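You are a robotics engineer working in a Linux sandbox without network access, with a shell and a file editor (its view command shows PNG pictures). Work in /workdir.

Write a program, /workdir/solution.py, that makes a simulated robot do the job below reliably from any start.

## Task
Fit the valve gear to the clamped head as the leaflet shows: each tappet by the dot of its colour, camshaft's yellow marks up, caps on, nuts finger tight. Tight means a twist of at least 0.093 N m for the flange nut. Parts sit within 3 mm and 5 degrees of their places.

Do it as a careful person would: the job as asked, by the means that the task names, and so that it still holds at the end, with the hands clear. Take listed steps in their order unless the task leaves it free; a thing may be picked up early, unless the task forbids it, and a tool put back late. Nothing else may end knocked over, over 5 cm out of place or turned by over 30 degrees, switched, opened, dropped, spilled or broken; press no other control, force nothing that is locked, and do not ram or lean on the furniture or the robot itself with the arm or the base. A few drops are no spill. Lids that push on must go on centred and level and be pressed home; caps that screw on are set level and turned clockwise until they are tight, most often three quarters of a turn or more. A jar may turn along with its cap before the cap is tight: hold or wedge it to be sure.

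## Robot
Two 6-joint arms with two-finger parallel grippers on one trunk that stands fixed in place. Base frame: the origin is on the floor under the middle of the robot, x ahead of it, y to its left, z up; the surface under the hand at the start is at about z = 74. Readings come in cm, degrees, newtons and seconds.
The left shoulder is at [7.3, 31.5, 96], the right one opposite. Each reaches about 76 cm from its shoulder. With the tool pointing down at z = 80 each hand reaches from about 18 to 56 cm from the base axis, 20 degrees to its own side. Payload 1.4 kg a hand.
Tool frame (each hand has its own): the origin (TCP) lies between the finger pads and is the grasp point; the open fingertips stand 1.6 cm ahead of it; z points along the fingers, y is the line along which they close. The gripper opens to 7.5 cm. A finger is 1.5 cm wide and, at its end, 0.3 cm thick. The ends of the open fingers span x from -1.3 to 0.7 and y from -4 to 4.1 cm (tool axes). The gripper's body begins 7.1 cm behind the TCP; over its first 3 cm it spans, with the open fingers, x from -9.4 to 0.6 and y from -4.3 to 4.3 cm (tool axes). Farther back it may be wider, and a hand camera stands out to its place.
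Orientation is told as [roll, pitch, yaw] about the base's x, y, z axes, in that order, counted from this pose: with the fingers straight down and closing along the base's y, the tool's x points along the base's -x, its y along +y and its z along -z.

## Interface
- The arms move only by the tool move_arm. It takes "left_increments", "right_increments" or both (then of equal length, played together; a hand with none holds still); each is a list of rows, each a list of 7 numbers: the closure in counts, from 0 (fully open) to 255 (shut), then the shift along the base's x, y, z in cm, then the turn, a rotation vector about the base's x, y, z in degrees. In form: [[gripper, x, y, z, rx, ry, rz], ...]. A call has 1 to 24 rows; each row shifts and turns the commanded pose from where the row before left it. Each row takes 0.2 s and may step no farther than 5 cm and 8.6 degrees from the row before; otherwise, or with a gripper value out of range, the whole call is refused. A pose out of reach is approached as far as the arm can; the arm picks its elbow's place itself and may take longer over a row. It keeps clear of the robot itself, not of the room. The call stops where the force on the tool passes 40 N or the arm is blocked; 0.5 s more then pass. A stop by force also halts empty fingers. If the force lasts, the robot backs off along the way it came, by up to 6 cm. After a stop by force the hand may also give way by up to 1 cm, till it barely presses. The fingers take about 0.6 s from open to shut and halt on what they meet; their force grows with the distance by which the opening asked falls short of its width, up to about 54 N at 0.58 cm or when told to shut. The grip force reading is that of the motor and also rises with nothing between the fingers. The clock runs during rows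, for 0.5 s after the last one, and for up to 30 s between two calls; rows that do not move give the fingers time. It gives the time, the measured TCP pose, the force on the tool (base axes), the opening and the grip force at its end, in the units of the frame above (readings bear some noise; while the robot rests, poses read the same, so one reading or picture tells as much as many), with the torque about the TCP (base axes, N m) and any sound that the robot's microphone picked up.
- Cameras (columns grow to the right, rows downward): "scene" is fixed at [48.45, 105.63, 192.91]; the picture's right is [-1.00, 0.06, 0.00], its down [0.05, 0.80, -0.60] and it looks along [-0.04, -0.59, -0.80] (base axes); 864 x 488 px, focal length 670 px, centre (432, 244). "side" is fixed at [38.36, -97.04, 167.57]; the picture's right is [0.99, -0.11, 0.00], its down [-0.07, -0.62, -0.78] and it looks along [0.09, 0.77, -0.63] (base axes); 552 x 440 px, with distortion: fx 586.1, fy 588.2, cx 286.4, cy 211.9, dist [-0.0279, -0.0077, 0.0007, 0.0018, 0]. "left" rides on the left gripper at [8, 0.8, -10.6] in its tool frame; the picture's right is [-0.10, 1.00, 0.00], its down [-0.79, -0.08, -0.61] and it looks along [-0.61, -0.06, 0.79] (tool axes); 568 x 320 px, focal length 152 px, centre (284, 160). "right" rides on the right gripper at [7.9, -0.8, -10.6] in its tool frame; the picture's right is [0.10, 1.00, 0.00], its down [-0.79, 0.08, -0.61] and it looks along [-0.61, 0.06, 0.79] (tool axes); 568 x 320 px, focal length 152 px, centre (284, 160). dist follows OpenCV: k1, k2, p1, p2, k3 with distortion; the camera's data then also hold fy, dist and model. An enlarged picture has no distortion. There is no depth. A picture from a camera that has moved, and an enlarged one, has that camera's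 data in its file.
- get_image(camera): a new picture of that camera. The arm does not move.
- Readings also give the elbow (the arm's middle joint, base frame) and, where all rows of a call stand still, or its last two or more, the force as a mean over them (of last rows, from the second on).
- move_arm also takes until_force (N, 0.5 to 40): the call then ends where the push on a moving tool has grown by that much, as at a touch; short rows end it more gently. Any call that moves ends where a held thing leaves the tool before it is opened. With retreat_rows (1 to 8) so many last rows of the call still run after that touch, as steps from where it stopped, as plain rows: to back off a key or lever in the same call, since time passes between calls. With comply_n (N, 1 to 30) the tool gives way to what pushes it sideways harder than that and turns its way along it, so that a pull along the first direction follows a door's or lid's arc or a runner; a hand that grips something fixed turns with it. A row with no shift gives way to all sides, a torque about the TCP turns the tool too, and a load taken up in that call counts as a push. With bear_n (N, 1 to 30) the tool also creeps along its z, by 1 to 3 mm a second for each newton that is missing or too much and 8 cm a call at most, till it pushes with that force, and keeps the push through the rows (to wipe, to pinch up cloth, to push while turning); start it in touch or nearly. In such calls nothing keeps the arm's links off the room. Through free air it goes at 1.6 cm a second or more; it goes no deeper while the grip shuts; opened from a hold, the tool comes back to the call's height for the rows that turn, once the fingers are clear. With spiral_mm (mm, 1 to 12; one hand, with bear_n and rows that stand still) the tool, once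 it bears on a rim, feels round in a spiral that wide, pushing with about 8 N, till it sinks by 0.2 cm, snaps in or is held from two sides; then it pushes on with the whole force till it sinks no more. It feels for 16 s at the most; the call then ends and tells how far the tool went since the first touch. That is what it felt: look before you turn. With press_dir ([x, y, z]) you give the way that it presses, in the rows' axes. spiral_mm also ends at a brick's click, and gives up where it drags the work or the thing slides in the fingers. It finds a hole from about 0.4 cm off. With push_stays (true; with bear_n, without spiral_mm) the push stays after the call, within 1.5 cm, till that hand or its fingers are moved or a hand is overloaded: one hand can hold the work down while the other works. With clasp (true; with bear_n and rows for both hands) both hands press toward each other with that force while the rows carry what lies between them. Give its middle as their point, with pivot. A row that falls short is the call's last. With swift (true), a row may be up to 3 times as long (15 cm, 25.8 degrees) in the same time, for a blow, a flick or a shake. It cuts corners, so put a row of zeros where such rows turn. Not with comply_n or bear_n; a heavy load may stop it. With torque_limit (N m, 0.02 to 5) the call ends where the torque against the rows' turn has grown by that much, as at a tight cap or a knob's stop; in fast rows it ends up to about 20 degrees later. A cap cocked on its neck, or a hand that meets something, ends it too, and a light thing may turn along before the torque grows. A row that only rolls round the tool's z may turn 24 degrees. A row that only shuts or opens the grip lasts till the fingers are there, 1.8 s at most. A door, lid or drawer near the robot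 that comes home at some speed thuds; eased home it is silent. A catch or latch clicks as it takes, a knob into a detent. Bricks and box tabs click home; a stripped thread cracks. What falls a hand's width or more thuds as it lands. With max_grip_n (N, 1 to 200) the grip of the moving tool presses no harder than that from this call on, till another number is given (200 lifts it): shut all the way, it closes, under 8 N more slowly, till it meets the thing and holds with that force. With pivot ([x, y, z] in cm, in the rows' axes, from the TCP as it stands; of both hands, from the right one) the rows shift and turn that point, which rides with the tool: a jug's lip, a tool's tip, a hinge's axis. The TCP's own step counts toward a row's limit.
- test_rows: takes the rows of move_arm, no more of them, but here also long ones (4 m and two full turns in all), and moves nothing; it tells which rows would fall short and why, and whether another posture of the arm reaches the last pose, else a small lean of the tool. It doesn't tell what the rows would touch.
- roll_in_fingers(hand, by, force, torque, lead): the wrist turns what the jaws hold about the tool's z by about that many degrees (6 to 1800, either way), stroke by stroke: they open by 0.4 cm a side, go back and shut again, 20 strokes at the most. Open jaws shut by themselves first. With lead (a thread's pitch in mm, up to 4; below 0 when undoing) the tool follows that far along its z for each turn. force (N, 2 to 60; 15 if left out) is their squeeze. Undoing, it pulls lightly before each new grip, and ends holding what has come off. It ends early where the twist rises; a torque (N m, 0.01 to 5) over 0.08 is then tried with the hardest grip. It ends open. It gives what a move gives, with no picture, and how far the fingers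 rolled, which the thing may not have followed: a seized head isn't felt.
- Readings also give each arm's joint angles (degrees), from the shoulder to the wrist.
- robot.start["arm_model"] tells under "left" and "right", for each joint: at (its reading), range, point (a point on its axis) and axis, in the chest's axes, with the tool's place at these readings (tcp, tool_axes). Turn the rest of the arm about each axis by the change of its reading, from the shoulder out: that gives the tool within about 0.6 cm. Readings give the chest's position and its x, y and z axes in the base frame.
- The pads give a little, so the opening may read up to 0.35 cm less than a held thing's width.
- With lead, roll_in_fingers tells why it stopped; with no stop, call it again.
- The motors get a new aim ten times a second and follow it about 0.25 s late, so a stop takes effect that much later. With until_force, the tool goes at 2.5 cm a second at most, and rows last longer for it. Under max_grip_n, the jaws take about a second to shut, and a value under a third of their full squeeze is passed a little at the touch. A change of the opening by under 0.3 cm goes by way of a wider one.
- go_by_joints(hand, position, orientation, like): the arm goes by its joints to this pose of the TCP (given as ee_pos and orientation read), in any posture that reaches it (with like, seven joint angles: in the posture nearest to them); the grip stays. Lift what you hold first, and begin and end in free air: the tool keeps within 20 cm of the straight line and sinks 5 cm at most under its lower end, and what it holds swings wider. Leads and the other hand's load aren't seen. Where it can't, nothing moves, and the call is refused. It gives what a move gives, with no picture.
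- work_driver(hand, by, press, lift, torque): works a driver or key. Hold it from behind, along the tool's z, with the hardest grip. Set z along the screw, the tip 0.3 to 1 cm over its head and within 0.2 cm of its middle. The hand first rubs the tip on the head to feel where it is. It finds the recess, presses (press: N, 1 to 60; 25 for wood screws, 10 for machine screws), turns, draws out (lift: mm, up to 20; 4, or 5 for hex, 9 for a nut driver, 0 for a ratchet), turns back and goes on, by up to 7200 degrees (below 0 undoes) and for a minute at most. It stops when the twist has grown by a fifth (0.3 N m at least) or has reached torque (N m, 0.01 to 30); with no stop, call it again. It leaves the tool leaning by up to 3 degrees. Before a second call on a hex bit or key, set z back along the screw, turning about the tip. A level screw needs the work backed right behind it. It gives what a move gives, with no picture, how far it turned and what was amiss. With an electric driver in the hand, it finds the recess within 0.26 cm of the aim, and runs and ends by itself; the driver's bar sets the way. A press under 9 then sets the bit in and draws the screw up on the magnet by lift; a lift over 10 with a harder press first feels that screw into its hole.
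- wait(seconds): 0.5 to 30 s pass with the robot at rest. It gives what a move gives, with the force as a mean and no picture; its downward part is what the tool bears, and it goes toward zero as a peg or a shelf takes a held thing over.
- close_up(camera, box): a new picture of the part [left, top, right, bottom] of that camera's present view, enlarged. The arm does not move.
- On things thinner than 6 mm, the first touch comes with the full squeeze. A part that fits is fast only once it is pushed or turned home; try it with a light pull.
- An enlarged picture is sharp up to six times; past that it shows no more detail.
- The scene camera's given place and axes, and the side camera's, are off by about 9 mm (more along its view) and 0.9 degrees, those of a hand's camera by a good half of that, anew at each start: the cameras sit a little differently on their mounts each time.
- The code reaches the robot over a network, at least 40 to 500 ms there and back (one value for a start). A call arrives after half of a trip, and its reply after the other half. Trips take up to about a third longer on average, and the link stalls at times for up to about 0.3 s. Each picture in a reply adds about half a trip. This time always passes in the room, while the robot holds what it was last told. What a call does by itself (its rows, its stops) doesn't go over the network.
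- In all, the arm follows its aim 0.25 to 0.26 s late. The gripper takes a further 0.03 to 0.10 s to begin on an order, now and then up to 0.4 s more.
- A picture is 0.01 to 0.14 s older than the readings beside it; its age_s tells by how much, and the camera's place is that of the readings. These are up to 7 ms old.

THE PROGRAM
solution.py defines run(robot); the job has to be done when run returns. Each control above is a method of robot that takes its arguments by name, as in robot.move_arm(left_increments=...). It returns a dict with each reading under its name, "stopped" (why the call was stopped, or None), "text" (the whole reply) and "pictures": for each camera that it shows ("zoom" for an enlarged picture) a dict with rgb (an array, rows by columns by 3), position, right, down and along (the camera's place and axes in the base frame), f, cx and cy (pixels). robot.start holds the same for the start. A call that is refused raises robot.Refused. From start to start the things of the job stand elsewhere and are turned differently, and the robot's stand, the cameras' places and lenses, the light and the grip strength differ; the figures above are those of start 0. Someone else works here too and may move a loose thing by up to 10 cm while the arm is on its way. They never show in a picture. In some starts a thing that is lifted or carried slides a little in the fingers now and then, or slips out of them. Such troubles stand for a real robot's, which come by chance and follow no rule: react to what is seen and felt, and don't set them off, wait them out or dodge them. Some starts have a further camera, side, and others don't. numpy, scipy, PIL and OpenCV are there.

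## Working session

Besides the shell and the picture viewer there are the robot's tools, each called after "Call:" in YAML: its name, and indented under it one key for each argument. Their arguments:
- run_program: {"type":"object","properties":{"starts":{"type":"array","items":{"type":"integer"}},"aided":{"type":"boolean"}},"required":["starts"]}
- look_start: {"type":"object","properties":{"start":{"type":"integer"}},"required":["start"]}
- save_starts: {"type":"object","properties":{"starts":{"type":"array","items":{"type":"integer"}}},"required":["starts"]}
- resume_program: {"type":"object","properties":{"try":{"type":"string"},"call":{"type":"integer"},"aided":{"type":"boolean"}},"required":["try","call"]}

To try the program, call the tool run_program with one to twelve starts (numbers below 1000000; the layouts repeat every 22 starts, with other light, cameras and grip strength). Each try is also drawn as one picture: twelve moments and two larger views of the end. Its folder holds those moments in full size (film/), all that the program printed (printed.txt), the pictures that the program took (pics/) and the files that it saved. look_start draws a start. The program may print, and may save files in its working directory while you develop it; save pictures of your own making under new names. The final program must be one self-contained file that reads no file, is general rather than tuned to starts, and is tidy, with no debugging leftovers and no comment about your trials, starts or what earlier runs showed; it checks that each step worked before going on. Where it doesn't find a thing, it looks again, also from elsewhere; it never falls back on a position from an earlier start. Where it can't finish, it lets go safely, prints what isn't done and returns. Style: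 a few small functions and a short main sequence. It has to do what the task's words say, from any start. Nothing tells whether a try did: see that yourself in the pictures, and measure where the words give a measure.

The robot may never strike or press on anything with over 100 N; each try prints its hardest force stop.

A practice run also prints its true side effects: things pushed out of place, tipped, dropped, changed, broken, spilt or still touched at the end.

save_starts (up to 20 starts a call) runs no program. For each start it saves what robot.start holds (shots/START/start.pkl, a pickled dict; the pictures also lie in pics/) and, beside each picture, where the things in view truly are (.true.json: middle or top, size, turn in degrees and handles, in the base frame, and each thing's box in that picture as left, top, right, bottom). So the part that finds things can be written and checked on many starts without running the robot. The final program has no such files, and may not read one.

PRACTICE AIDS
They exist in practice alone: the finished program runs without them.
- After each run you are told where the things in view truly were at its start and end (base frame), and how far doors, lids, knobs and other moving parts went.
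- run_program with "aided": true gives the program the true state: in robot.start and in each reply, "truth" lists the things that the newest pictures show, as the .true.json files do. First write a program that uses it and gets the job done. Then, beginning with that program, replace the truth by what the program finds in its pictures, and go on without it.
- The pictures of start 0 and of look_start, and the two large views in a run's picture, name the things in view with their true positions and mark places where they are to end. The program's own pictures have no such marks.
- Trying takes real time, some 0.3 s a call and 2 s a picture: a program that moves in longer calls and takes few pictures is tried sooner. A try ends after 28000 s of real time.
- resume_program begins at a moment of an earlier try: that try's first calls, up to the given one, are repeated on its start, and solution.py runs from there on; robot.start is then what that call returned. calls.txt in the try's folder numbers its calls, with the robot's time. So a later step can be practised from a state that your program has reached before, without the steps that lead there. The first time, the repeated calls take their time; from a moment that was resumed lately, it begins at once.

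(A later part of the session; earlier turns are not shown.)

```bash
cd /workdir; cat src/e_find.py; cat src/b_kin.py
```

```text
# ---------------------------------------------------------------- kinds of parts

PLAY = 1.4  # how much wider than a part the fingers open to come round it


def pinches(tilts, aside, depth):
    """Tool frames, tilted about the way the fingers close, whose x is aside at the origin and whose tips go past it by depth."""
    return turned(-np.outer(tilts, Y)) @ DOWN @ pose(np.outer(depth - TIP, Z) - np.outer(aside, X))


def holds_at(low, tilts=np.arange(-20, 51, 5.0)):
    """Tool frames that bite on the z axis with the fingertips at the height low."""
    frames = pinches(tilts, BITE[0], TIP - BITE[2])
    return raised(frames, low - carry(frames, FINGERTIP)[..., 2].min(1))


def yaws(angles):
    return turned(np.outer(angles, Z))


def shaft_holds(rolls, tilts):
    """Holds across the camshaft's middle journal, from either end, with the fingers midway between the lobes."""
    holds = pose(np.outer(0.04 * (tilts - 25), X)) @ holds_at(-0.65, tilts)
    return np.vstack([turned(roll * Y) @ turned(end * Z) @ holds for roll in rolls for end in (-90, 90)])


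def lobe_holds(ys):
    """Holds across the lobes at these places, leaning along their noses, which point away from the robot and down."""
    return np.vstack([pose(y * Y, turn(-lean * Y) @ turn(end * Z)) @ holds_at(-0.8, np.arange(0, 41, 5.0))
                      for y in ys for lean in (25, 30, 35) for end in (-90, 90)])


def stood(frames, shape):
    """These frames shifted so that the shape rests on the bench with its middle over the origin."""
    points = carry(frames, shape.points)
    return pose(-points.min(-2) - np.ptp(points, axis=-2) / 2 * (1, 1, 0)) @ frames


class Kind:
    """What the job needs to know about one kind of part.

    It looks the same after each of its turns. It can be fitted in its firm holds; the others only serve to bring it
    to a better place. mouth is its height over its seat where it begins to go in, let_go where it may be let go,
    and ease how far the fingers open then. Its lies are the ways it can rest: upright, a quarter turn about y away
    from that, and a further quarter turn away.
    """

    def __init__(self, name, count, shape, width, height, period, firm, mouth, let_go, ease=0.7, falls=(), others=(), weight=0.0):
        self.name, self.count, self.shape, self.weight, self.height = name, count, shape, weight, height
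        self.width, self.span, self.ease = width, width + PLAY, ease
        self.period, self.turns = period, yaws(np.arange(0, 360, period))
        self.holds, self.firm = np.vstack([*firm, *others]), sum(map(len, firm))
        self.mouth, self.let_go = mouth, let_go
        self.lies = np.array([np.eye(4)] + [stood(turned(fall), shape) for fall in falls])

    def stance(self, frame):
        """The number of the lie that is nearest to this frame, and the level frame from which the part lies so."""
        stances = frame @ self.turns[:, None] @ inv(self.lies)
        way, lie = np.unravel_index(stances[..., 2, 2].argmax(), stances.shape[:2])
        return lie, levelled(stances[way, lie])

    def ways(self, lie):
        """The turns after which a part with this lie still has it."""
        return self.turns[(self.lies[lie] @ self.turns @ inv(self.lies[lie]))[:, 2, 2] > 0.999]

    def nearest(self, frame, other):
        """Of the frames in which the part looks as in this one, the nearest to the other."""
        return frame @ self.turns[gap(frame @ self.turns, other)[1].argmin()]

    def settled(self, frame):
        """The frame in which a small part comes to rest that is let go at this one, in touch with the ground."""
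        lie, stance = self.stance(frame)
        return raised(stance, carry(frame, self.shape.points)[:, 2].min() - stance[2, 3]) @ self.lies[lie]


TAPPET_HOLDS = [holds_at(1.4), pose(-0.3 * X) @ holds_at(1.4, np.arange(30, 46, 5.0))]
BLACK, SILVER = (Kind(colour + " tappet", 4, TAPPET, 3.1, 2.6, 10, TAPPET_HOLDS, mouth=1.7, let_go=0.6, falls=(90 * Y, 180 * Y))
                 for colour in ("black", "silver"))
CAPS = Kind("cap", 3, CAP, 1.8, 2.0, 180, [pose(x * X) @ holds_at(0.8) for x in spread(2.6, 1.3)], mouth=2.95, let_go=1.4,
            falls=(90 * Y, 180 * Y, 90 * X))
NUTS = Kind("nut", 6, NUT, 1.3, 1.34, 60, [holds_at(0.55)], mouth=0.95, let_go=0, ease=PLAY, falls=(98 * Y, 180 * Y))
SHAFT = Kind("camshaft", 1, CAMSHAFT, 2.4, 1.19, 360, [shaft_holds([0], np.arange(10, 31, 5))], mouth=2.4, let_go=0.8, ease=0.4,
             others=[shaft_holds(range(15, 360, 15), np.array([15, 25]))], weight=12.8)
KINDS = (BLACK, SILVER, SHAFT, CAPS, NUTS)
LOBE_WIDTH, LOBE_HOLDS = 3.25, {"left": lobe_holds([11.9]), "right": lobe_holds([-6.7, -16])}


# ---------------------------------------------------------------- finding things

GOOD_MATCH, FAVOUR = 0.45, 1.15  # the least share of edges borne out, and the weight of the likelier lie
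TAPPET_ENDS = [(0 * Z, -Z, True), (2.6 * Z, Z, False)]  # a spot, the way it faces, and whether it is yellow
MARKS = [(mark.mean(0), Z, True) for mark in YELLOW_MARKS]


def find_head(views):
    """The head's place in the base frame, by the two green strips on its deck, or None."""
    xs, ys = np.arange(20, 80, 0.5), np.arange(-60, 60, 0.5)
    across, along = np.meshgrid(spread(4, 0.5), spread(21, 0.5), indexing="ij")
    strips = ((np.abs(across) < 0.9) & (np.abs(along) > 1.2) & (np.abs(along) < 18)).astype(np.float32)
    found = []
    for view in views:
        green = (greenness(view.plan(xs, ys, BENCH_IN_BASE + DECK)) > 0.18).astype(np.float32)
        at, score = peak(cv2.filter2D(green, -1, (strips - strips.mean()) / strips.sum()))
        if score > 0.15:
            found.append((xs[0] + 0.5 * at[0] - DOTS[0, 0], ys[0] + 0.5 * at[1], BENCH_IN_BASE))
    return np.median(found, axis=0) if found else None


def find_leaflet(views):
    """The frame of the leaflet, which stands behind the head."""
    guess = pose(18 * X)
    steps = combinations(spread(10, 1), spread(16, 1), [0], [0], [0], spread(24, 3))
    sights = [(view, LEAFLET) for view in views]
    frame = guess @ frame_of(search_shape(sights, guess, steps, 1.0, guess))
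    return fit_shape(sights, frame, [2, 2, 0, 0, 0, 4], cell=1.0)[0]


def dot_shades(view):
    """How bright each dot is against the green strip beside it; not a number where the view doesn't show both."""
    beside = DOTS + np.outer(np.tile((1.3, -1.3), 4), Y)
    dots, strips = view.colours(view.project(np.array([DOTS, beside])))
    return np.where(view.shows(DOTS + 0.15 * Z) & (greenness(strips) > 0.15), dots[:, 1] / strips[:, 1], np.nan)


def outline(view, things, swell=0.0):
    """Which pixels show any of these shapes with their frames, grown by swell."""
    mask = np.zeros(view.rgb.shape[:2], np.uint8)
    for shape, frame in things:
        for corners, _ in shape.pieces:
            corners = carry(frame, corners)
            hull = cv2.convexHull(np.clip(view.project(corners), -9999, 9999).astype(np.int32))
            cv2.fillConvexPoly(mask, hull, 1)
            cv2.polylines(mask, [hull], True, 1, int(min(2 * swell / view.pixel_at(corners), 60)) + 1)
    return mask > 0


def brass_agrees(view, shape, frame, spots):
    """For each of the shape's spots that faces the view, whether it is as yellow or as plain as it should be."""
    points, facings, yellow = map(np.array, zip(*spots))
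    points, facings = carry(frame, points + 0.1 * facings), facings @ frame[:3, :3].T
    shown = view.shows(points) & ~shape.hides(frame, view.eye, points, 0) & (angle_between(view.eye - points, facings) < 65)
    brass = cv2.dilate(view.bench_and_brass[1].astype(np.uint8), np.ones((5, 5)))
    return ((view.colours(view.project(points)[None], brass)[0] > 0) == yellow)[shown]


def tappet_kind(view, frame):
    """A tappet's top may glare and its side mirrors the bench, so its darkest and brightest spots are taken together."""
    bench, brass = view.bench_and_brass
    own = view.rgb[outline(view, [(TAPPET, frame)]) & ~outline(view, view.screens, 0.2) & ~brass, 1]
    if not len(own):
        return SILVER
    shade = np.sqrt(np.percentile(own, (10, 90)).prod()) / np.median(view.rgb[bench, 1])
    return BLACK if shade < 0.58 else SILVER


def fit_loose(view, kind, guess, reach, swivel):
    """Fits a small part that rests within reach of the guess. Returns the weight of the evidence, its frame and its match."""
    swivel *= len(kind.ways(kind.stance(guess)[0])) < 12
    cell, pivot = max(reach / 7, 0.12), pose(carry(guess, kind.height / 2 * Z))
    steps = combinations(*[spread(reach, cell)] * 2, [0], [0], [0], spread(swivel, 6))
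    frame, match = fit_shape([(view, kind.shape)], guess, [0.5, 0.5, 0.1, 0, 0, swivel / 3], pivot, steps, cell)
    evidence = max(match - 0.3, 0) * edges_seen(view, kind.shape, frame)[2].sum()
    if kind.shape is TAPPET and not brass_agrees(view, TAPPET, frame, TAPPET_ENDS).all():
        evidence /= 2
    return evidence, frame, match


def fit_lies(view, kind, pixel, ground=0.0):
    """Fits of a small part whose middle shows at about this pixel, for every way that it can rest."""
    for lie, lying in enumerate(kind.lies):
        place = np.r_[view.at_height(pixel, ground + carry(lying, 0.6 * kind.height * Z)[2])[:2], ground]
        for yaw, roll in product(range(0, 360 // len(kind.ways(lie)), 45), (0, 30)[:1 + (kind is NUTS)]):
            yield fit_loose(view, kind, pose(place, turn(yaw * Z)) @ lying @ turned(roll * Z), 0.5 * kind.height, 24)


def blobs_in(view):
    """Small things on the bench that aren't among the view's screens: the kinds each may be, its pixel, and all such pixels."""
    (bench, brass), covered = view.bench_and_brass, outline(view, view.screens, 0.3)
    for kinds, blobs, largest in (([NUTS], brass, 2.3), ([SILVER, CAPS], ~bench, 7)):
        blobs = cv2.morphologyEx((blobs & ~covered).astype(np.uint8), cv2.MORPH_OPEN, np.ones((3, 3)))
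        _, _, boxes, middles = cv2.connectedComponentsWithStats(blobs)
        for area, middle, place in zip(boxes[1:, 4], middles[1:], view.at_height(middles[1:], 1.0)):
            clear = angle_between(view.eye - place, Z) < 62 and (np.abs(place[:2]) < (34, 66)).all()
            if clear and 0.3 < area * (view.pixel_at(place) / kinds[0].height) ** 2 < largest:
                yield kinds, middle, blobs


def identify(view, kinds, pixel, blobs):
    """The kind and frame of the part that shows as the blob at this pixel, or None."""
    fits = [(evidence * (1 if kind.stance(frame)[0] else FAVOUR), kind, frame) for kind in kinds
            for evidence, frame, match in fit_lies(view, kind, pixel) if match > GOOD_MATCH]
    if not fits:
        return None
    _, kind, frame = max(fits, key=lambda fit: fit[0])
    points = carry(frame, kind.shape.points)
    inside, near, around = (outline(view, [(kind.shape, frame)], swell) for swell in (0, 0.25, 0.8))
    around &= ~near & ~outline(view, view.screens, 0.3)
    in_sight = view.holds(view.project(points), 0).mean() > 0.9 and view.shows(points).mean() > 0.5
    if in_sight and blobs[inside].mean() > 0.25 and view.bench_and_brass[0][around].sum() > 0.7 * around.sum():
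        return tappet_kind(view, frame) if kind is SILVER else kind, kind.settled(frame)
    return None


def spot_parts(look, area, known):
    """The kinds and frames of the small parts in this area that aren't known yet. look(points, screens) takes a picture."""
    wide = look(area, known)
    for kinds, pixel, _ in blobs_in(wide):
        place = wide.at_height(pixel, 1.0)
        if wide.shows(place[None])[0]:
            close = look(place + block((-4, 4), (-4, 4), [0]), wide.screens)
            blobs = [blob for blob in blobs_in(close) if blob[0] == kinds and norm(close.at_height(blob[1], 1.0) - place) < 1.5]
            found = identify(close, *blobs[0]) if blobs else None
            if found:
                wide.screens.append((found[0].shape, found[1]))
                yield found


def row_of_lobes(view, axes):
    """Of these frames, shifted along their y, the one at which the picture is dark like the row of lobes."""
    ys = spread(32, 0.25)
    lobes = (np.abs(spread(17.5, 0.25)[:, None] - BORES).min(1) < 0.65).astype(np.float32)
    shades = np.where(outline(view, view.screens), np.log(120), view.shades[0][..., 0])
    rows = sum(view.colours(view.project(carry(axes, block([x], ys, [0.5]))), shades) for x in (-0.5, 0.5))
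    scores = cv2.filter2D(rows, -1, (lobes.mean() - lobes)[None]) * (np.abs(ys) < 15)
    best, along = np.unravel_index(scores.argmax(), scores.shape)
    return axes[best] @ pose(ys[along] * Y)


def find_camshaft(view):
    """The camshaft's frame, on its rest or in front of the head, or None."""
    steps = combinations(spread(0.9, 0.3), spread(0.9, 0.3), [0], [0], [0], spread(2, 1))
    on_bench = frame_of(combinations(spread(10, 0.5) - 19, [0], [2], [0], [0], spread(30, 1.5)))
    for axis in (pose(REST_MIDDLE + ON_REST * Z), row_of_lobes(view, on_bench)):
        if view.shows(carry(axis, block([0], (-22, -20, 20, 22), [1]))).all():
            fits = [fit_shape([(view, CAMSHAFT)], axis @ turned(end * Z) @ turned(roll * Y), [1, 1, 0.3, 1, 15, 2], axis, steps, 0.3)
                    for end in (0, 180) for roll in range(0, 360, 45)]
            scores = [match + (np.where(brass_agrees(view, CAMSHAFT, frame, MARKS), 0.04, -0.1).sum() if match > 0.55 else 0) for frame, match in fits]
            if max(scores) > 0.72:
                return fits[np.argmax(scores)][0]
    return None


# ---------------------------------------------------------------- the arms' geometry

DOWN = np.diag([-1.0, 1.0, -1.0, 1.0])
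SHOULDERS = {"left": np.array([6.0, 30.0, 96.0]), "right": np.array([6.0, -30.0, 96.0])}
UPPER_ARM, FOREARM, ELBOW_BEND, WRIST, HAND, CRANK = 26.4, 25.22, 13.77, 7.4, 16.63, 4.4
JOINT_AXES = np.array([Z, Y, Y, Y, -X, Z])
JOINT_STEPS = np.array([0 * X, 2 * X, UPPER_ARM * Z, FOREARM * Z, WRIST * Z, 0 * Z])
JOINT_ZEROS = np.array([0, 0, -ELBOW_BEND, ELBOW_BEND, 0, 0])
JOINT_RANGE = np.array([[-100, -45, 23, -85, -82, -115], [100, 112, 160, 85, 82, 115]])
HAND_MIDDLE = (-CRANK, 0, 4 - HAND)
STIFFNESS = np.radians([8000, 8000, 8000, 1000, 1000, 1000])  # N cm a degree


def joints_for(tools):
    """Joint angles for tool frames given from the shoulder. Out of reach, the elbow comes out straight."""
    along, across = tools[..., :3, 2], tools[..., :3, 0]
    wrist = tools[..., :3, 3] - HAND * along - CRANK * across
    swing = np.arctan2(wrist[..., 1], wrist[..., 0])
    out = np.stack([np.cos(swing), np.sin(swing), 0 * swing], -1)
    aside = np.cross(Z, out)
    pitch = np.arctan2((along * out).sum(-1), along[..., 2]) % (2 * np.pi)
    r = (wrist * out).sum(-1) - WRIST * np.sin(pitch) - 2
    h = wrist[..., 2] - WRIST * np.cos(pitch)
    bend = np.arccos(np.clip((r ** 2 + h ** 2 - UPPER_ARM ** 2 - FOREARM ** 2) / (2 * UPPER_ARM * FOREARM), -1, 1))
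    lift = np.arctan2(r, h) - np.arctan2(FOREARM * np.sin(bend), UPPER_ARM + FOREARM * np.cos(bend))
    elbow = bend + np.radians(ELBOW_BEND)
    unrolled = np.cross(aside, np.sin(pitch)[..., None] * out + np.cos(pitch)[..., None] * Z)
    roll = np.arctan2((across * np.cross(along, unrolled)).sum(-1), (across * unrolled).sum(-1))
    lean = np.arcsin(np.clip((along * aside).sum(-1), -1, 1))
    return np.degrees(np.stack([swing, lift, elbow, pitch - lift - elbow, lean, roll], -1))


def links(joints):
    """The frames of the six joints and of the tool, from the shoulder."""
    steps = pose(JOINT_STEPS, turn(JOINT_AXES * (joints + JOINT_ZEROS)[..., None]))
    frames = [steps[..., 0, :, :]]
    for i in range(1, 6):
        frames.append(frames[-1] @ steps[..., i, :, :])
    return frames + [frames[-1] @ pose([CRANK, 0, HAND])]


def torques(joints, point, force):
    """The torques on the joints, in N cm, of a force at this point of the tool frame."""
    frames = links(joints)
    place = (frames[-1] @ [*point, 1])[..., :3]
    return np.stack([np.cross(frame[..., :3, :3] @ axis, place - frame[..., :3, 3]) @ force
                     for frame, axis in zip(frames, JOINT_AXES)], -1)
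```

```bash
cd /workdir; cat src/a_geo.py src/c_shapes.py
```

```text
"""Fits tappets, camshaft, caps and nuts to the clamped cylinder head.

Lengths are in cm and angles in degrees. The world frame is the head's own: its origin lies on the
bench under the head's middle, y runs along the bores away from the red fork, and z points up.
Every picture is placed in that frame by the dots and bolt holes on the head's deck.
"""
from contextlib import suppress
from functools import cached_property, lru_cache, partial
from itertools import product

import cv2
import numpy as np
from numpy.linalg import inv, norm
from scipy.optimize import differential_evolution, least_squares
from scipy.spatial import ConvexHull
from scipy.spatial.transform import Rotation

# ---------------------------------------------------------------- dimensions

BENCH_IN_BASE = 74.0
DECK = 8.1
BORES = np.array([-16.0, -11.9, -6.7, -2.6, 2.6, 6.7, 11.9, 16.0])
DOTS = np.array([(-3.0, y, DECK) for y in BORES])
BOLT_HOLES = np.array([(x, y, DECK) for x in (-4.8, 4.8) for y in (-16.6, -9.3, -3, 3, 9.3, 16.6)])
PEDESTALS = (0.0, -19.5, 19.5)
TAPPET_SEAT, BEARING = DECK - 1.7, DECK + 2.9
STUD_X, STUD_TOP = 2.7, DECK + 5.85
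X, Y, Z = np.eye(3)


# ---------------------------------------------------------------- poses

def unit(v):
    return v / norm(v, axis=-1, keepdims=True)


def turn(vectors):
    """The rotation matrices of rotation vectors."""
    vectors = np.array(vectors, float)
    return Rotation.from_rotvec(vectors.reshape(-1, 3), degrees=True).as_matrix().reshape(vectors.shape + (3,))


def turn_of(frames):
    vectors = Rotation.from_matrix(frames[..., :3, :3].reshape(-1, 3, 3)).as_rotvec(degrees=True)
    return vectors.reshape(frames.shape[:-2] + (3,))


def pose(position=(0, 0, 0), rotation=np.eye(3)):
    """Frames as 4 x 4 matrices. Like the functions below, it takes one or a whole stack."""
    frames = np.zeros(np.broadcast_shapes(np.shape(position)[:-1], rotation.shape[:-2]) + (4, 4))
    frames[..., :3, :3], frames[..., :3, 3], frames[..., 3, 3] = rotation[..., :3, :3], position, 1
    return frames


def raised(frames, height):
    return pose(np.multiply.outer(height, Z)) @ frames


def backed(tools, distance):
    """Tool frames drawn up and a little back along the fingers, without moving the way that these close."""
    return pose(distance * unit(Z - tools[..., 2:3, 1] * tools[..., :3, 1] - 0.3 * tools[..., :3, 2])) @ tools


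def turned(vectors):
    return pose(rotation=turn(vectors))


def levelled(frame):
    """The frame with its z straight up."""
    return pose(frame[:3, 3], turn(np.degrees(np.arctan2(frame[1, 0] - frame[0, 1], frame[0, 0] + frame[1, 1])) * Z))


def frame_of(step):
    """The frame of six numbers: a shift and a rotation vector."""
    return pose(step[..., :3], turn(step[..., 3:]))


def step_of(frames):
    return np.concatenate([frames[..., :3, 3], turn_of(frames)], -1)


def carry(frames, points):
    shifts = frames[:3, 3] if frames.ndim == 2 else frames[..., None, :3, 3]
    return np.asarray(points, float) @ np.swapaxes(frames[..., :3, :3], -1, -2) + shifts


def gap(a, b):
    """Distance and angle between frames."""
    step = step_of(inv(a) @ b)
    return norm(step[..., :3], axis=-1), norm(step[..., 3:], axis=-1)


def angle_between(a, b):
    return np.degrees(np.arccos(np.clip((unit(a) * unit(b)).sum(-1), -1, 1)))


def combinations(*values):
    """Every way to take one value from each list, a row each."""
    return np.stack(np.meshgrid(*values, indexing="ij"), -1).reshape(-1, len(values)).astype(float)


def spread(reach, step):
    return np.arange(-reach, reach + step / 2, step)


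# ---------------------------------------------------------------- pictures

class View:
    """A picture, its camera's frame, and the shapes with their frames that screen things from it."""

    def __init__(self, picture):
        self.rgb = picture["rgb"].astype(np.float32)
        self.f, self.centre = picture["f"], np.array([picture["cx"], picture["cy"]])
        self.size = np.array(self.rgb.shape[1::-1])
        u, _, v = np.linalg.svd(np.array([picture[axis] for axis in ("right", "down", "along")]).T)
        self.frame, self.screens = pose(picture["position"], u @ v), []
        shades = np.log(self.rgb + 20) @ np.float32([[0.33, 1.2, -0.7], [0.34, 0, 1.4], [0.33, -1.2, -0.7]])
        self.shades = {0: cv2.GaussianBlur(shades, (0, 0), 0.8)}

    @property
    def eye(self):
        return self.frame[:3, 3]

    @cached_property
    def bench_and_brass(self):
        """Which pixels have the bench's blue, and which the yellow of brass and of the camshaft's marks."""
        red, _, blue = cv2.split(cv2.GaussianBlur(self.rgb, (0, 0), 1.2))
        blueness = (blue - red) / (blue + red + 30)
        places = self.at_height(combinations(*[np.linspace(0.04, 0.96, 20)] * 2) * self.size, 0)
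        places = places[(np.abs(places[:, :2]) < (27, 60)).all(1) & self.shows(places)]
        bench = (np.percentile(self.colours(self.project(places)[None], blueness), 60) if len(places) > 12
                 else np.median(blueness) + 0.12)
        return blueness > bench - 0.065, blueness < bench - 0.37

    def project(self, points, frame=None):
        local = carry(inv(self.frame if frame is None else frame), points)
        return self.centre + self.f * local[..., :2] / np.maximum(local[..., 2:], 1e-3)

    def at_height(self, pixels, height):
        flat = (np.asarray(pixels, float) - self.centre) / self.f
        rays = np.concatenate([flat, np.ones_like(flat[..., :1])], -1) @ self.frame[:3, :3].T
        return self.eye + rays * (height - self.eye[2]) / np.minimum(rays[..., 2:], -1e-3)

    def pixel_at(self, points):
        """The size of a pixel at about these points."""
        return np.mean(np.abs((points - self.eye) @ self.frame[:3, 2])) / self.f

    def holds(self, pixels, border=3):
        return ((pixels > border) & (pixels < self.size - border)).all(-1)

    def shows(self, points, swell=0.08):
        shown = self.holds(self.project(points))
        for shape, frame in self.screens:
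            shown[shown] = ~shape.hides(frame, self.eye, points[shown], swell)
        return shown

    def softened(self, length, points):
        """Brightness and hue, blurred by about this length at those points."""
        level = int(max(0, round(2 * np.log2(length / self.pixel_at(points)))))
        if level not in self.shades:
            self.shades[level] = cv2.GaussianBlur(self.shades[0], (0, 0), 0.8 * 2 ** (level / 2))
        return self.shades[level]

    def colours(self, pixels, image=None):
        """The colours at a two-dimensional array of pixel places."""
        places = np.clip(pixels - 0.5, -9, 9999).astype(np.float32)
        return cv2.remap(self.rgb if image is None else image, places, None, cv2.INTER_LINEAR,
                         borderMode=cv2.BORDER_REPLICATE)

    def plan(self, xs, ys, height, image=None):
        """The picture as it lies on a level plane, rows along x and columns along y."""
        return self.colours(self.project(combinations(xs, ys, [height]).reshape(len(xs), len(ys), 3)), image)


def greenness(rgb):
    return (rgb[..., 1] - (rgb[..., 0] + rgb[..., 2]) / 2) / (rgb.sum(-1) / 3 + 25)


def peak(scores):
    """The place of a score map's highest value, to a fraction of a cell, and that value."""
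    at = np.array(np.unravel_index(scores.argmax(), scores.shape))
    if (at == 0).any() or (at == np.array(scores.shape) - 1).any():
        return at.astype(float), 0.0
    top = scores[tuple(at)]
    before, after = (np.array([scores[tuple(at + way * step)] for step in np.eye(2, dtype=int)]) for way in (-1, 1))
    return at + 0.5 * (before - after) / np.minimum(before + after - 2 * top, -1e-9), top


# ---------------------------------------------------------------- placing a camera by the head

def disc_scores(view, cell, margin):
    """How much each spot of the deck looks like a bolt hole and like a dot, and the spots' x and y."""
    xs, ys = np.arange(-6 - margin, 6 + margin, cell), np.arange(-18 - margin, 18 + margin, cell)
    deck = view.plan(xs, ys, DECK)
    maps = []
    for image, radius, half, least in ((np.log(deck.max(-1) + 20), 0.5, 0.75, 0.06), (greenness(deck), 0.7, 0.8, 0.04)):
        n = int(round(half / cell))
        distance = np.hypot(*np.mgrid[-n:n + 1, -n:n + 1]) * cell
        disc = np.clip((distance - radius) / 0.12, -0.5, 0.5).astype(np.float32)
        disc = (disc - disc.mean()) / disc.std() / disc.size
        box = (2 * n + 1,) * 2
        contrast = np.sqrt(np.maximum(cv2.blur(image ** 2, box) - cv2.blur(image, box) ** 2, least ** 2))
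        maps.append(cv2.filter2D(image, -1, disc) / contrast)
    return maps, xs, ys


def deck_marks(view, reach, least):
    """The deck's discs found within reach of where the view expects them: their places and their pixels."""
    cell = 0.05 if reach < 0.5 else 0.1
    maps, xs, ys = disc_scores(view, cell, reach + 0.3)
    n = int(round(reach / cell))
    places, pixels = [], []
    for scores, discs in zip(maps, (BOLT_HOLES, DOTS)):
        for disc in discs:
            i, j = np.abs(xs - disc[0]).argmin() - n, np.abs(ys - disc[1]).argmin() - n
            at, score = peak(scores[i:i + 2 * n + 1, j:j + 2 * n + 1])
            pixel = view.project([xs[i] + at[0] * cell, ys[j] + at[1] * cell, DECK])
            if score > least and view.holds(pixel, 4):
                places.append(disc)
                pixels.append(pixel)
    return np.reshape(places, (-1, 3)), np.reshape(pixels, (-1, 2))


def slide_onto_deck(view, reach):
    """Shifts and turns the view's camera to where the deck's discs match best."""
    maps, xs, ys = disc_scores(view, 0.1, reach + 5)
    maps = [cv2.GaussianBlur(cv2.dilate(np.maximum(m - 0.5, 0), np.ones((7, 7))), (0, 0), 2)[::2, ::2].copy() for m in maps]
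    cell, n = 0.2, int(reach / 0.2)
    steps = combinations([0], [0], spread(3, 1.5), spread(6, 3), spread(6, 3), spread(8, 2))
    moves = pose(DECK * Z) @ frame_of(steps) @ pose(-DECK * Z)
    totals = np.zeros((len(moves), 2 * n + 1, 2 * n + 1), np.float32)
    for scores, discs in zip(maps, (BOLT_HOLES, DOTS)):
        seen = view.at_height(view.project(carry(moves, discs)), DECK)[..., :2]
        corners = np.clip(np.round((seen - (xs[0], ys[0])) / cell) - n, 0, np.array(scores.shape) - 2 * n - 1)
        for total, places in zip(totals, corners.astype(int)):
            for i, j in places:
                total += scores[i:i + 2 * n + 1, j:j + 2 * n + 1]
    best, i, j = np.unravel_index(totals.argmax(), totals.shape)
    view.frame = inv(pose([(i - n) * cell, (j - n) * cell, 0]) @ moves[best]) @ view.frame


def place_view(view, doubt):
    """Corrects the view's frame by the deck; doubt is how far off the deck may seem. Returns the marks used."""
    guess = view.frame
    if doubt > 1:
        slide_onto_deck(view, doubt)
    slack = np.array([doubt] * 3 + [2 * doubt] * 3)
    for reach, least, noise in ((0.9, 0.65, 0.15), (0.6, 0.7, 0.06), (0.3, 0.8, 0.02), (0.2, 0.8, 0.012))[doubt <= 1:]:
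        places, pixels = deck_marks(view, reach, least)
        if len(places) < 4:
            break
        scale = norm(places - view.eye, axis=1, keepdims=True) / view.f

        so_far = step_of(inv(guess) @ view.frame)

        def misses(more):
            off = (view.project(places, guess @ frame_of(so_far + more)) - pixels) * scale / noise
            return np.r_[off.ravel(), (so_far + more) / slack]

        fit = least_squares(misses, np.zeros(6), loss="cauchy", f_scale=2)
        view.frame = guess @ frame_of(so_far + fit.x)
        good = norm(fit.fun[:-6].reshape(-1, 2), axis=1) < 5
    else:
        if good.sum() >= 5 and np.ptp(places[good, 0]) > 1:
            return places[good], pixels[good]
    view.frame = guess
    return None
# ---------------------------------------------------------------- shapes

class Shape:
    """Convex pieces, and lines drawn on them as (points, the way they face). Points are spread along all edges,
    but not within a hollow of the given radius round the y axis."""

    def __init__(self, pieces, lines=(), spacing=0.2, hollow=0.0):
        hulls = [ConvexHull(piece) for piece in pieces]
        self.pieces = [(hull.points[hull.vertices], np.unique(hull.equations.round(4), axis=0)) for hull in hulls]
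        edges = [(a, b, facing, facing) for line, facing in lines for a, b in zip(line, line[1:])]
        for hull in hulls:
            for i, k in np.argwhere(hull.neighbors > np.arange(hull.nsimplex)[:, None]):
                faces = hull.equations[[i, hull.neighbors[i, k]], :3]
                if faces[0] @ faces[1] < 0.9999:
                    edges.append((*hull.points[np.delete(hull.simplices[i], k)], *faces))
        edges = np.array(edges, float)
        counts = np.maximum(np.round(norm(edges[:, 1] - edges[:, 0], axis=1) / spacing), 1).astype(int)
        edges = np.repeat(edges, counts, axis=0)
        steps = (edges[:, 1] - edges[:, 0]) / np.repeat(counts, counts)[:, None]
        points = edges[:, 0] + steps * np.concatenate([np.arange(n) + 0.5 for n in counts])[:, None]
        solid = norm(points[:, ::2], axis=1) >= hollow
        self.steps, self.points, self.faces = steps[solid], points[solid], edges[solid, 2:]
        bends = angle_between(self.faces[:, 0], self.faces[:, 1])
        self.drawn, self.sharp = bends < 0.1, (bends > 25) | (bends < 0.1)

    def box(self, frame, margin):
        """The corners of a box round the shape at this frame."""
        return carry(frame, block(*np.c_[self.points.min(0) - margin, self.points.max(0) + margin]))

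    def hides(self, frame, eye, points, swell):
        """Which points lie behind this shape, grown by swell, as seen from the eye."""
        eye, points = carry(inv(frame), eye), carry(inv(frame), points)
        hidden = np.zeros(len(points), bool)
        for _, planes in self.pieces:
            slopes = (points - eye) @ planes[:, :3].T + 1e-9
            crossings = (swell - eye @ planes[:, :3].T - planes[:, 3]) / slopes
            enters = np.where(slopes < 0, crossings, 0).max(1)
            hidden |= enters < np.where(slopes > 0, crossings, 1).min(1, initial=1)
        return hidden


def block(xs, ys, zs):
    return combinations(xs, ys, zs)


def ring(radius, centre=(0, 0, 0), sides=40):
    """A level polygon round a circle, with its first corner repeated at the end."""
    angles = np.linspace(0, 2 * np.pi, sides + 1)
    return np.c_[np.cos(angles), np.sin(angles), 0 * angles] * radius / np.cos(np.pi / sides) + centre


def lathed(*profile, centre=(0, 0), sides=40):
    """An upright round piece from pairs of radius and height."""
    return np.vstack([ring(radius, (*centre, z), sides)[1:] for radius, z in profile])


def along_y(piece):
    return piece @ turn(-90 * X).T


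FINGER_PROFILE = np.array([(1.6, -0.75, 0.29), (-1.1, -3.4, 0.76), (-2.4, -4.8, 1.3), (-3.5, -6.8, 1.76),
                           (-4.6, -9.4, 2.8), (-7.0, -9.4, 2.8)])  # z, back edge, thickness
TIP, FINGER_FRONT = 1.6, 0.6
FINGERTIP = block((FINGER_PROFILE[0, 1], FINGER_FRONT), [0], [TIP])
PALM = block((-9.4, 0.6), (-4.5, 4.5), (-6, -10))


@lru_cache
def hand_shape(opening):
    rungs = [block((back, FINGER_FRONT), (opening / 2, opening / 2 + thickness), [z])
             for z, back, thickness in FINGER_PROFILE]
    pieces = [np.vstack(rungs[a:b]) * (1, side, 1) for a, b in ((0, 2), (1, 4), (3, 6)) for side in (-1, 1)]
    return Shape(pieces + [PALM], spacing=9)


def finger_outline(opening):
    """The edges of the fingers that the hand's camera sees against the background."""
    lines = [[(FINGER_FRONT, thickness, z) for z, _, thickness in FINGER_PROFILE[[0, 1, 3]]]]
    lines += [[(FINGER_FRONT, 0.03, TIP), (FINGER_FRONT, 0.17, TIP)]]
    lines += [[(-1.1, 0.01, 1.24), (-3.4, 0.1, -1.64)]] * (opening > 3.5)
    return Shape([], [((line + Y * opening / 2) * (1, side, 1), X - Z) for line in lines for side in (-1, 1)])


TAPPET = Shape([lathed((1.5, 0), (1.55, 0.05), (1.55, 0.87)), lathed((1.5, 0.87), (1.5, 1.15)),
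                lathed((1.55, 1.15), (1.55, 2.55), (1.5, 2.6))], [(ring(1.35), -Z)])
ARCH = [(ring(1.2, sides=24)[:13] @ turn(90 * X).T + 0.9 * side * Y, side * Y) for side in (-1, 1)]
ARCH += 3 * [(block([x], (-0.9, 0.9), [0]), -Z) for x in (-1.2, 1.2)]  # thrice, as these tell best which side is up
CAP = Shape([block((-3.8, 3.8), (-0.9, 0.9), (0, 2))],
            ARCH + [(ring(0.45, (x, 0, z), 16), (z - 1) * Z) for x in (-STUD_X, STUD_X) for z in (0, 2)], hollow=1.19)
NUT = Shape([lathed((0.85, 0), (0.85, 0.18), sides=24), lathed((0.65, 0.2), (0.65, 1.34), sides=6)],
            [(ring(0.425, 1.34 * Z, 16), Z), (ring(0.425, sides=16), -Z)], spacing=0.15)

LOBES = [along_y(np.vstack([lathed((1.58, y - 0.65), (1.58, y + 0.65), sides=24),
                            lathed((0.95, y - 0.65), (0.95, y + 0.65), centre=(0, -1.33), sides=16)])) @ turn(nose * Y).T
         for y, nose in zip(BORES, (135, -135, -45, -135, 135, 45, -45, 45))]
YELLOW_MARKS = [block((-0.45, 0.45), (-23.2, -21.45), [1.1]), block((-0.4, 0.4), (20.9, 21.85), [2.1])]
CAMSHAFT = Shape(LOBES + [along_y(lathed(*profile, sides=24)) for profile in (
    ((1.19, -21.3), (1.19, 20.45)), ((1.69, 18.03), (1.69, 18.28), (1.4, 18.5)), ((1.6, 20.45), (2.08, 20.9), (2.08, 21.85)))]
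    + [block((-0.55, 0.55), (-23.35, -21.3), (-1.1, 1.1))], [(mark[[0, 1, 3, 2, 0]], Z) for mark in YELLOW_MARKS], spacing=0.4)
REST_MIDDLE, REST_PLATE, ON_REST = -17 * X, 0.5, 3.95
REST = Shape([block((-2.9, 2.9), (-12, 12), (0, REST_PLATE))]
             + [block((-2.4, 2.4), np.array([8.6, 10]) * end, (0, 4.6)) for end in (-1, 1)]
             + [block((-2.5, 2.5), np.array([10, 11.7]) * end, (0, 1.1)) for end in (-1, 1)], spacing=9)
SHEET = block((0, 0.4), (-20.7, 20.7), (0, 30)) @ turn(30 * Y).T + 0.4 * Z
LEAFLET = Shape([SHEET], spacing=1)
LEAFLET_STAND = Shape([SHEET, block((0, 19.7), (-20.7, 20.7), (0, 0.4)),
                       np.vstack([block((0, 19), (-14.5, 14.5), [0]), block([13], (-14.5, 14.5), [22])])], spacing=99)
TRUNK = Shape([block((-8, 17), (-44, 44), (80, 87))] + [lathed((5.5, 87), (5.5, 101), centre=shoulder[:2], sides=8)
                                                        for shoulder in SHOULDERS.values()], spacing=99)

POSTS = [block(xs, (-0.9, 0.9), (DECK - BEARING, 0)) for xs in ((-3.8, -1.2), (1.2, 3.8))]
SADDLE = block((-1.2, 1.2), (-0.9, 0.9), (DECK - BEARING, -1.2))
STUDS, STUD_ENDS = ([lathed((0.4, low), (0.4, STUD_TOP - BEARING - 0.1), (0.3, STUD_TOP - BEARING), centre=(x, 0), sides=12)
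                     for x in (-STUD_X, STUD_X)] for low in (0, 2))
PEDESTAL, CAPPED = Shape(POSTS + STUDS), Shape([CAP.pieces[0][0]] + STUD_ENDS)
HEAD = Shape([block((-7.3, 7.3), (-21, 21), (0, DECK)), block((-7.9, 7.9), (-19, 19), (0, DECK - 1)),
              block((-2.3, 2.3), (-23, -21), (4, DECK + 4.1))]
             + [block((x - 1.2, x + 1.2), (-23.6, 23.6), (0, 1.6)) for x in (-4.8, 4.8)]
             + [block((x - 0.45, x + 0.45), (-20, 20), (DECK, DECK + 0.5)) for x in (-6.6, 6.6)]
             + [piece + (0, y, BEARING) for y in PEDESTALS for piece in POSTS + [SADDLE] + STUDS], spacing=9)


# ---------------------------------------------------------------- fitting a shape to a picture

def edges_seen(view, shape, frame):
    """The shape's edges as the view shows them: points, the ways across them, and their lengths in the picture."""
    rays = unit(shape.points - carry(inv(frame), view.eye))
    front = (rays[:, None] * shape.faces).sum(-1) < -0.25 * shape.drawn[:, None]
    seen = np.flatnonzero(np.where(shape.sharp, front.any(1), front[:, 0] != front[:, 1]))
    points = carry(frame, shape.points[seen])
    shown = view.shows(points) & ~shape.hides(frame, view.eye, points, -0.02)
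    across = np.cross(rays[seen], shape.steps[seen])[shown] @ frame[:3, :3].T
    return points[shown], unit(across), norm(across, axis=1)


def strength(change):
    """How much a change of colour looks like an edge, from 0 to 1."""
    squared = (change ** 2).sum(-1)
    return squared / (squared + 0.12 ** 2)


def search_shape(sights, frame, steps, cell, pivot):
    """The step about the pivot that lays the shape best on the pictures' edges. A sight is a view and a shape."""
    scores = np.zeros(len(steps))
    for view, shape in sights:
        points, across, lengths = (part[::2] for part in edges_seen(view, shape, frame))
        if len(points):
            image = view.softened(0.5 * cell, points)
            moves = pivot @ frame_of(steps) @ inv(pivot)
            inner, outer = (view.colours(view.project(carry(moves, points + way * cell * across)), image)
                            for way in (-0.7, 0.7))
            scores = scores + np.sqrt(norm(inner - outer, axis=-1)) @ lengths
    return steps[np.argmax(scores)]


def edges_near(view, shape, frame, offsets):
    """For each edge point that the view shows, how strong an edge lies at each of these offsets across it."""
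    points, across, lengths = edges_seen(view, shape, frame)
    if not len(points):
        return points, across, lengths, np.zeros((0, len(offsets)))
    image = view.softened(offsets[1] - offsets[0], points)
    width = max(offsets[1] - offsets[0], view.pixel_at(points)) * 1.5
    inner, outer = (view.colours(view.project(points[:, None] + across[:, None] * (offsets + way)[:, None]), image)
                    for way in (-width, width))
    found = strength(inner - outer)
    crests = (found > np.roll(found, 1, 1)) & (found >= np.roll(found, -1, 1))
    crests[:, [0, -1]] = False
    return points, across, lengths, found * crests


def fit_shape(sights, guess, slack, pivot=None, steps=None, cell=0.12):
    """Fits a shape to pictures. slack tells how far it may shift and turn in the pivot's axes; steps are tried first.

    Returns its frame and the share of its edges that the pictures bear out.
    """
    pivot = guess if pivot is None else pivot
    step = np.zeros(6) if steps is None else search_shape(sights, guess, steps, cell, pivot)
    stiffness = 1 / np.maximum(slack, 1e-4) ** 2
    finest = max(0.02, 0.7 * min(view.pixel_at(guess[:3, 3]) for view, _ in sights))
    for blur in np.geomspace(max(cell, finest), finest, 4):
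        anchor, offsets = pivot @ frame_of(step), np.linspace(-3.5, 3.5, 41) * blur
        points, across, lengths, found = map(np.concatenate, zip(
            *(edges_near(view, shape, anchor @ inv(pivot) @ guess, offsets) for view, shape in sights)))
        if len(points) < 8:
            return guess, 0.0
        across = across @ anchor[:3, :3]
        effects = np.c_[across, np.radians(np.cross(carry(inv(anchor), points), across))]
        change = np.zeros(6)
        for _ in range(8):
            votes = found * np.exp(-0.5 * ((offsets - (effects @ change)[:, None]) / blur) ** 2)
            votes *= (lengths / (votes.sum(1) + 0.15) / blur ** 2)[:, None]
            change = np.linalg.solve(effects.T * votes.sum(1) @ effects + np.diag(stiffness),
                                     effects.T @ votes @ offsets - stiffness * step)
        step = step_of(frame_of(step) @ frame_of(change))
    borne_out = (found * (np.abs(offsets - (effects @ change)[:, None]) < 2 * blur)).max(1)
    return pivot @ frame_of(step) @ inv(pivot) @ guess, borne_out @ lengths / lengths.sum()
```

```bash
cd /workdir; cat trace_job.py; for s in 66 70 71 72 78 81; do echo == $s; cat runs/036_start$s/printed.txt | head -40; done; ls runs/036_start72
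```

```text
"""Development only: runs the job with a log and annotated pictures."""
import sys,time,os,pickle,traceback,importlib.util,shutil
sys.path.insert(0,'/workdir')
import numpy as np,cv2
np.set_printoptions(precision=2,suppress=True,linewidth=220)
RAW=[0]
class Proxy:
    def __init__(s,robot,log): s._r=robot;s.n=0;s.start=robot.start;s.Refused=robot.Refused;s.last=robot.start;s.log=log
    def __getattr__(s,k):
        if k.startswith('_'): raise AttributeError(k)
        f=getattr(s._r,k)
        def g(**kw):
            s.n+=1
            try: r=f(**kw)
            except s.Refused as e: s.log('!!REFUSED',k,e);raise
            if 'time' in r:
                s.last=r
                said=[l for l in r['text'].split('\n') if ':' not in l[:24] and 'joints allow' not in l or 'sound' in l or 'heard' in l]
                if said or r.get('stopped'): s.log('!!',r.get('stopped'),said)
            return r
        return g
def traced(robot,L,main=None,pictures=True):
    out=open('log.txt','w',buffering=1);t0=time.time();fits=[];os.makedirs('keep',exist_ok=True)
    def log(*a): print('%d %.0fs'%(R.n,R.last['time']),*a,file=out)
    R=Proxy(robot,log);L.log=log;L.RAW=RAW;L.print=lambda *a:(log('##',*a),print(R.n,*a))
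    S=L.step_of;inv=np.linalg.inv
    f0=L.fit_shape
    def fit_shape(sights,guess,*a,**k):
        F,m=f0(sights,guess,*a,**k);fits.append((sights[0],guess,F,m));del fits[:-4];return F,m
    L.fit_shape=fit_shape
    def snap(tag,fit,raw=False):
        (v,shape),g,F,m=fit
        im=(255*(v.rgb/255)**.7).astype(np.uint8)
        for u in v.project(L.edges_seen(v,shape,F)[0]): cv2.circle(im,tuple(((u-.5)*16).astype(int).tolist()),14,(255,0,0),-1,16,4)
        if pictures: cv2.imwrite(f'keep/{R.n:04d}_{tag}.jpg',im[...,::-1],[1,80])
        if raw or m<.6 or RAW[0] and tag=='measure': pickle.dump(dict(rgb=v.rgb.astype(np.uint8),f=v.f,centre=v.centre,frame=v.frame,guess=g,fit=F,screens=[(names.get(id(s),'hand'),fr) for s,fr in v.screens],shape=names.get(id(shape))),open(f'keep/{R.n:04d}_{tag}.pkl','wb'))
    names={id(getattr(L,n)):n for n in('TAPPET','CAP','NUT','CAMSHAFT','HEAD','REST','LEAFLET_STAND','TRUNK','PEDESTAL','CAPPED')}
    def wrap(owner,name,after,before=None):
        f=getattr(owner,name)
        def g(*a,**k):
            fits.clear();c=before(*a,**k) if before else None;r='RAISED'
            try: r=f(*a,**k);return r
            finally:
                try: after(r,c,*a,**k)
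                except Exception: log('trace error',traceback.format_exc()[-300:])
        setattr(owner,name,g)
    def show(tag):
        if fits: snap(tag,max(fits,key=lambda f:f[3]))
        return ' '.join('%.2f'%f[3] for f in fits)
    first=[]
    l0=L.fit_loose
    def fit_loose(*a):
        r=l0(*a);first.append(fits[-1]);return r
    L.fit_loose=fit_loose
    def measured(r,c,b,a,p,reach):
        if first: fits[:]=first[:1]
        log('  measure',r,S(inv(c)@p.frame),show('measure'),'lie',p.lie,'rival %.2f'%max([f[3] for f in first[1:]],default=0))
    wrap(L,'measure',measured,lambda b,a,p,reach:(first.clear(),p.frame)[1])
    def identified(r,c,v,kinds,pixel,blobs):
        f=max(first,key=lambda f:f[3]) if r is None or r=='RAISED' else min(first,key=lambda f:(f[0][1] is not r[0].shape,L.gap(r[0].nearest(r[0].settled(f[2]),r[1]),r[1])[1],-f[3]))
        odd=r is None or r[0].stance(r[1])[0]
        if odd or R.n>200: log('  identify',r and r[0].name,r and r[0].stance(r[1])[0],S(f[2]),'%.2f'%f[3]);snap('identify',f,True)
    wrap(L,'identify',identified,lambda *a:first.clear())
    B=L.pose(L.BITE)
    wrap(L,'refit',lambda r,c,b,a:log('  refit',r or '',S(inv(B)@a.held@inv(c)@B),show('refit'),'open',[m.opening for m in a.team]),lambda b,a:a.held.copy())
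    wrap(L,'take_bearings',lambda r,c,b,a,s:log('  bearings',('landmark '+show('landmark')) if fits else 'deck' if len(a.sights)>c[1] else 'NONE',(a.tool-c[0])[:3,3]),lambda b,a,s:(a.tool,len(a.sights)))
    wrap(L,'look_at_fit',lambda r,c,b,a,s,p:log('  seen',S(inv(s.frame)@fits[-1][2]),show('seen')))
    wrap(L,'press_home',lambda r,c,b,a,s,p:log('  felt',r if isinstance(r,str) else round(r,2)))
    wrap(L,'height_over',lambda r,c,a,f:log('  sunk',*[(S(inv(f)@m.tool@m.held),'F',m.force) for m in a.team]))
    wrap(L.Arm,'glide',lambda r,c,a,T,*x:log('  glide',r or '',R.n-c,(a.tool-T)[:3,3],*([a.force,a.joints] if r else [])),lambda *a:R.n)
    wrap(L,'pick',lambda r,c,b,p,G,firm:log('  picked',r if isinstance(r,str) else '',[a.opening for a in G]),lambda b,p,G,firm:[log(' PICK',a.side,p.kind.name,'lie',p.lie,S(p.frame),'firm' if firm else 'loose','lean %.0f'%L.angle_between((p.frame@g)[:3,2],-L.Z),a.joints_at(p.frame@g).round()) for a,g in G.items()])
    wrap(L,'put_down',lambda r,c,b,a,f:log('  put',r or ''),lambda b,a,f:log(' PUT',S(f)))
    wrap(L,'fit',lambda r,c,b,a,s,arc,f:log('  fitted',r or ''),lambda b,a,s,arc,f:log(' FIT',arc,a.joints_at(f@inv(a.held)).round()))
    wrap(L,'let_go',lambda *a:None,lambda a,o:log('  let go at',S(a.tool@a.held),a.opening,R.last[a.side+'_wrist_torque']))
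    wrap(L,'fill',lambda r,c,b,s:log('DONE' if r is True else 'FAILED',s.name,'real %.0f cpu %.0f'%(time.time()-t0,time.process_time())),lambda b,s:log('SEAT',s.name))
    wrap(L.Bench,'set_up',lambda r,c,b:log('set up',b.head,S(b.leaflet),r if isinstance(r,str) else [k.name[0] for k in r]))
    wrap(L.Bench,'survey',lambda r,c,b,k:R.n>c and log('survey',' '.join('%s%s(%.1f,%.1f)'%(p.kind.name[:3],p.lie or '',*p.frame[:2,3]) for p in b.parts if not p.fitted),'missing',[k.name for k in b.missing()]),lambda b,k:R.n)
    try: (main or L.run)(R)
    finally: log('end real %.0f cpu %.0f'%(time.time()-t0,time.process_time()))
== 66
223 black tappet at x = 0, y = 11.9: it stood differently from how it had seemed
637 cap at x = 0, y = -19.5: the arm was stopped on its way
1696 nut at x = -2.7, y = 19.5: the fingers didn't close on it properly
1700 nut at x = -2.7, y = 19.5: it stood differently from how it had seemed
1706 nut at x = -2.7, y = 19.5: it wasn't where it had been seen
1889 The valve gear is fitted.
== 70
106 black tappet at x = 0, y = -11.9: the arm was stopped on its way
124 black tappet at x = 0, y = -11.9: it slipped
608 camshaft at x = 0, y = 0: the arm was stopped on its way
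1885 nut at x = -2.7, y = 19.5: the fingers didn't close on it properly
1902 nut at x = -2.7, y = 19.5: the fingers didn't close on it properly
1919 nut at x = -2.7, y = 19.5: the fingers didn't close on it properly
1936 nut at x = -2.7, y = 19.5: the fingers didn't close on it properly
2135 The valve gear is fitted.
== 71
612 cap at x = 0, y = 19.5: the arm was stopped on its way
1699 The valve gear is fitted.
== 72
423 silver tappet at x = 0, y = -2.6: something was in the hand's way
494 silver tappet at x = 0, y = 2.6: it wasn't where it had been seen
1948 The valve gear is fitted.
== 78
456 silver tappet at x = 0, y = -2.6: it wouldn't go in
1857 The valve gear is fitted.
== 81
649 cap at x = 0, y = 0: it slipped
1440 nut at x = -2.7, y = -19.5: the fingers didn't close on it properly
1627 nut at x = 2.7, y = 19.5: the arm was stopped on its way
1998 The valve gear is fitted.
calls.txt
film
film.png
keep
log.txt
pics
printed.txt
solution.py
```

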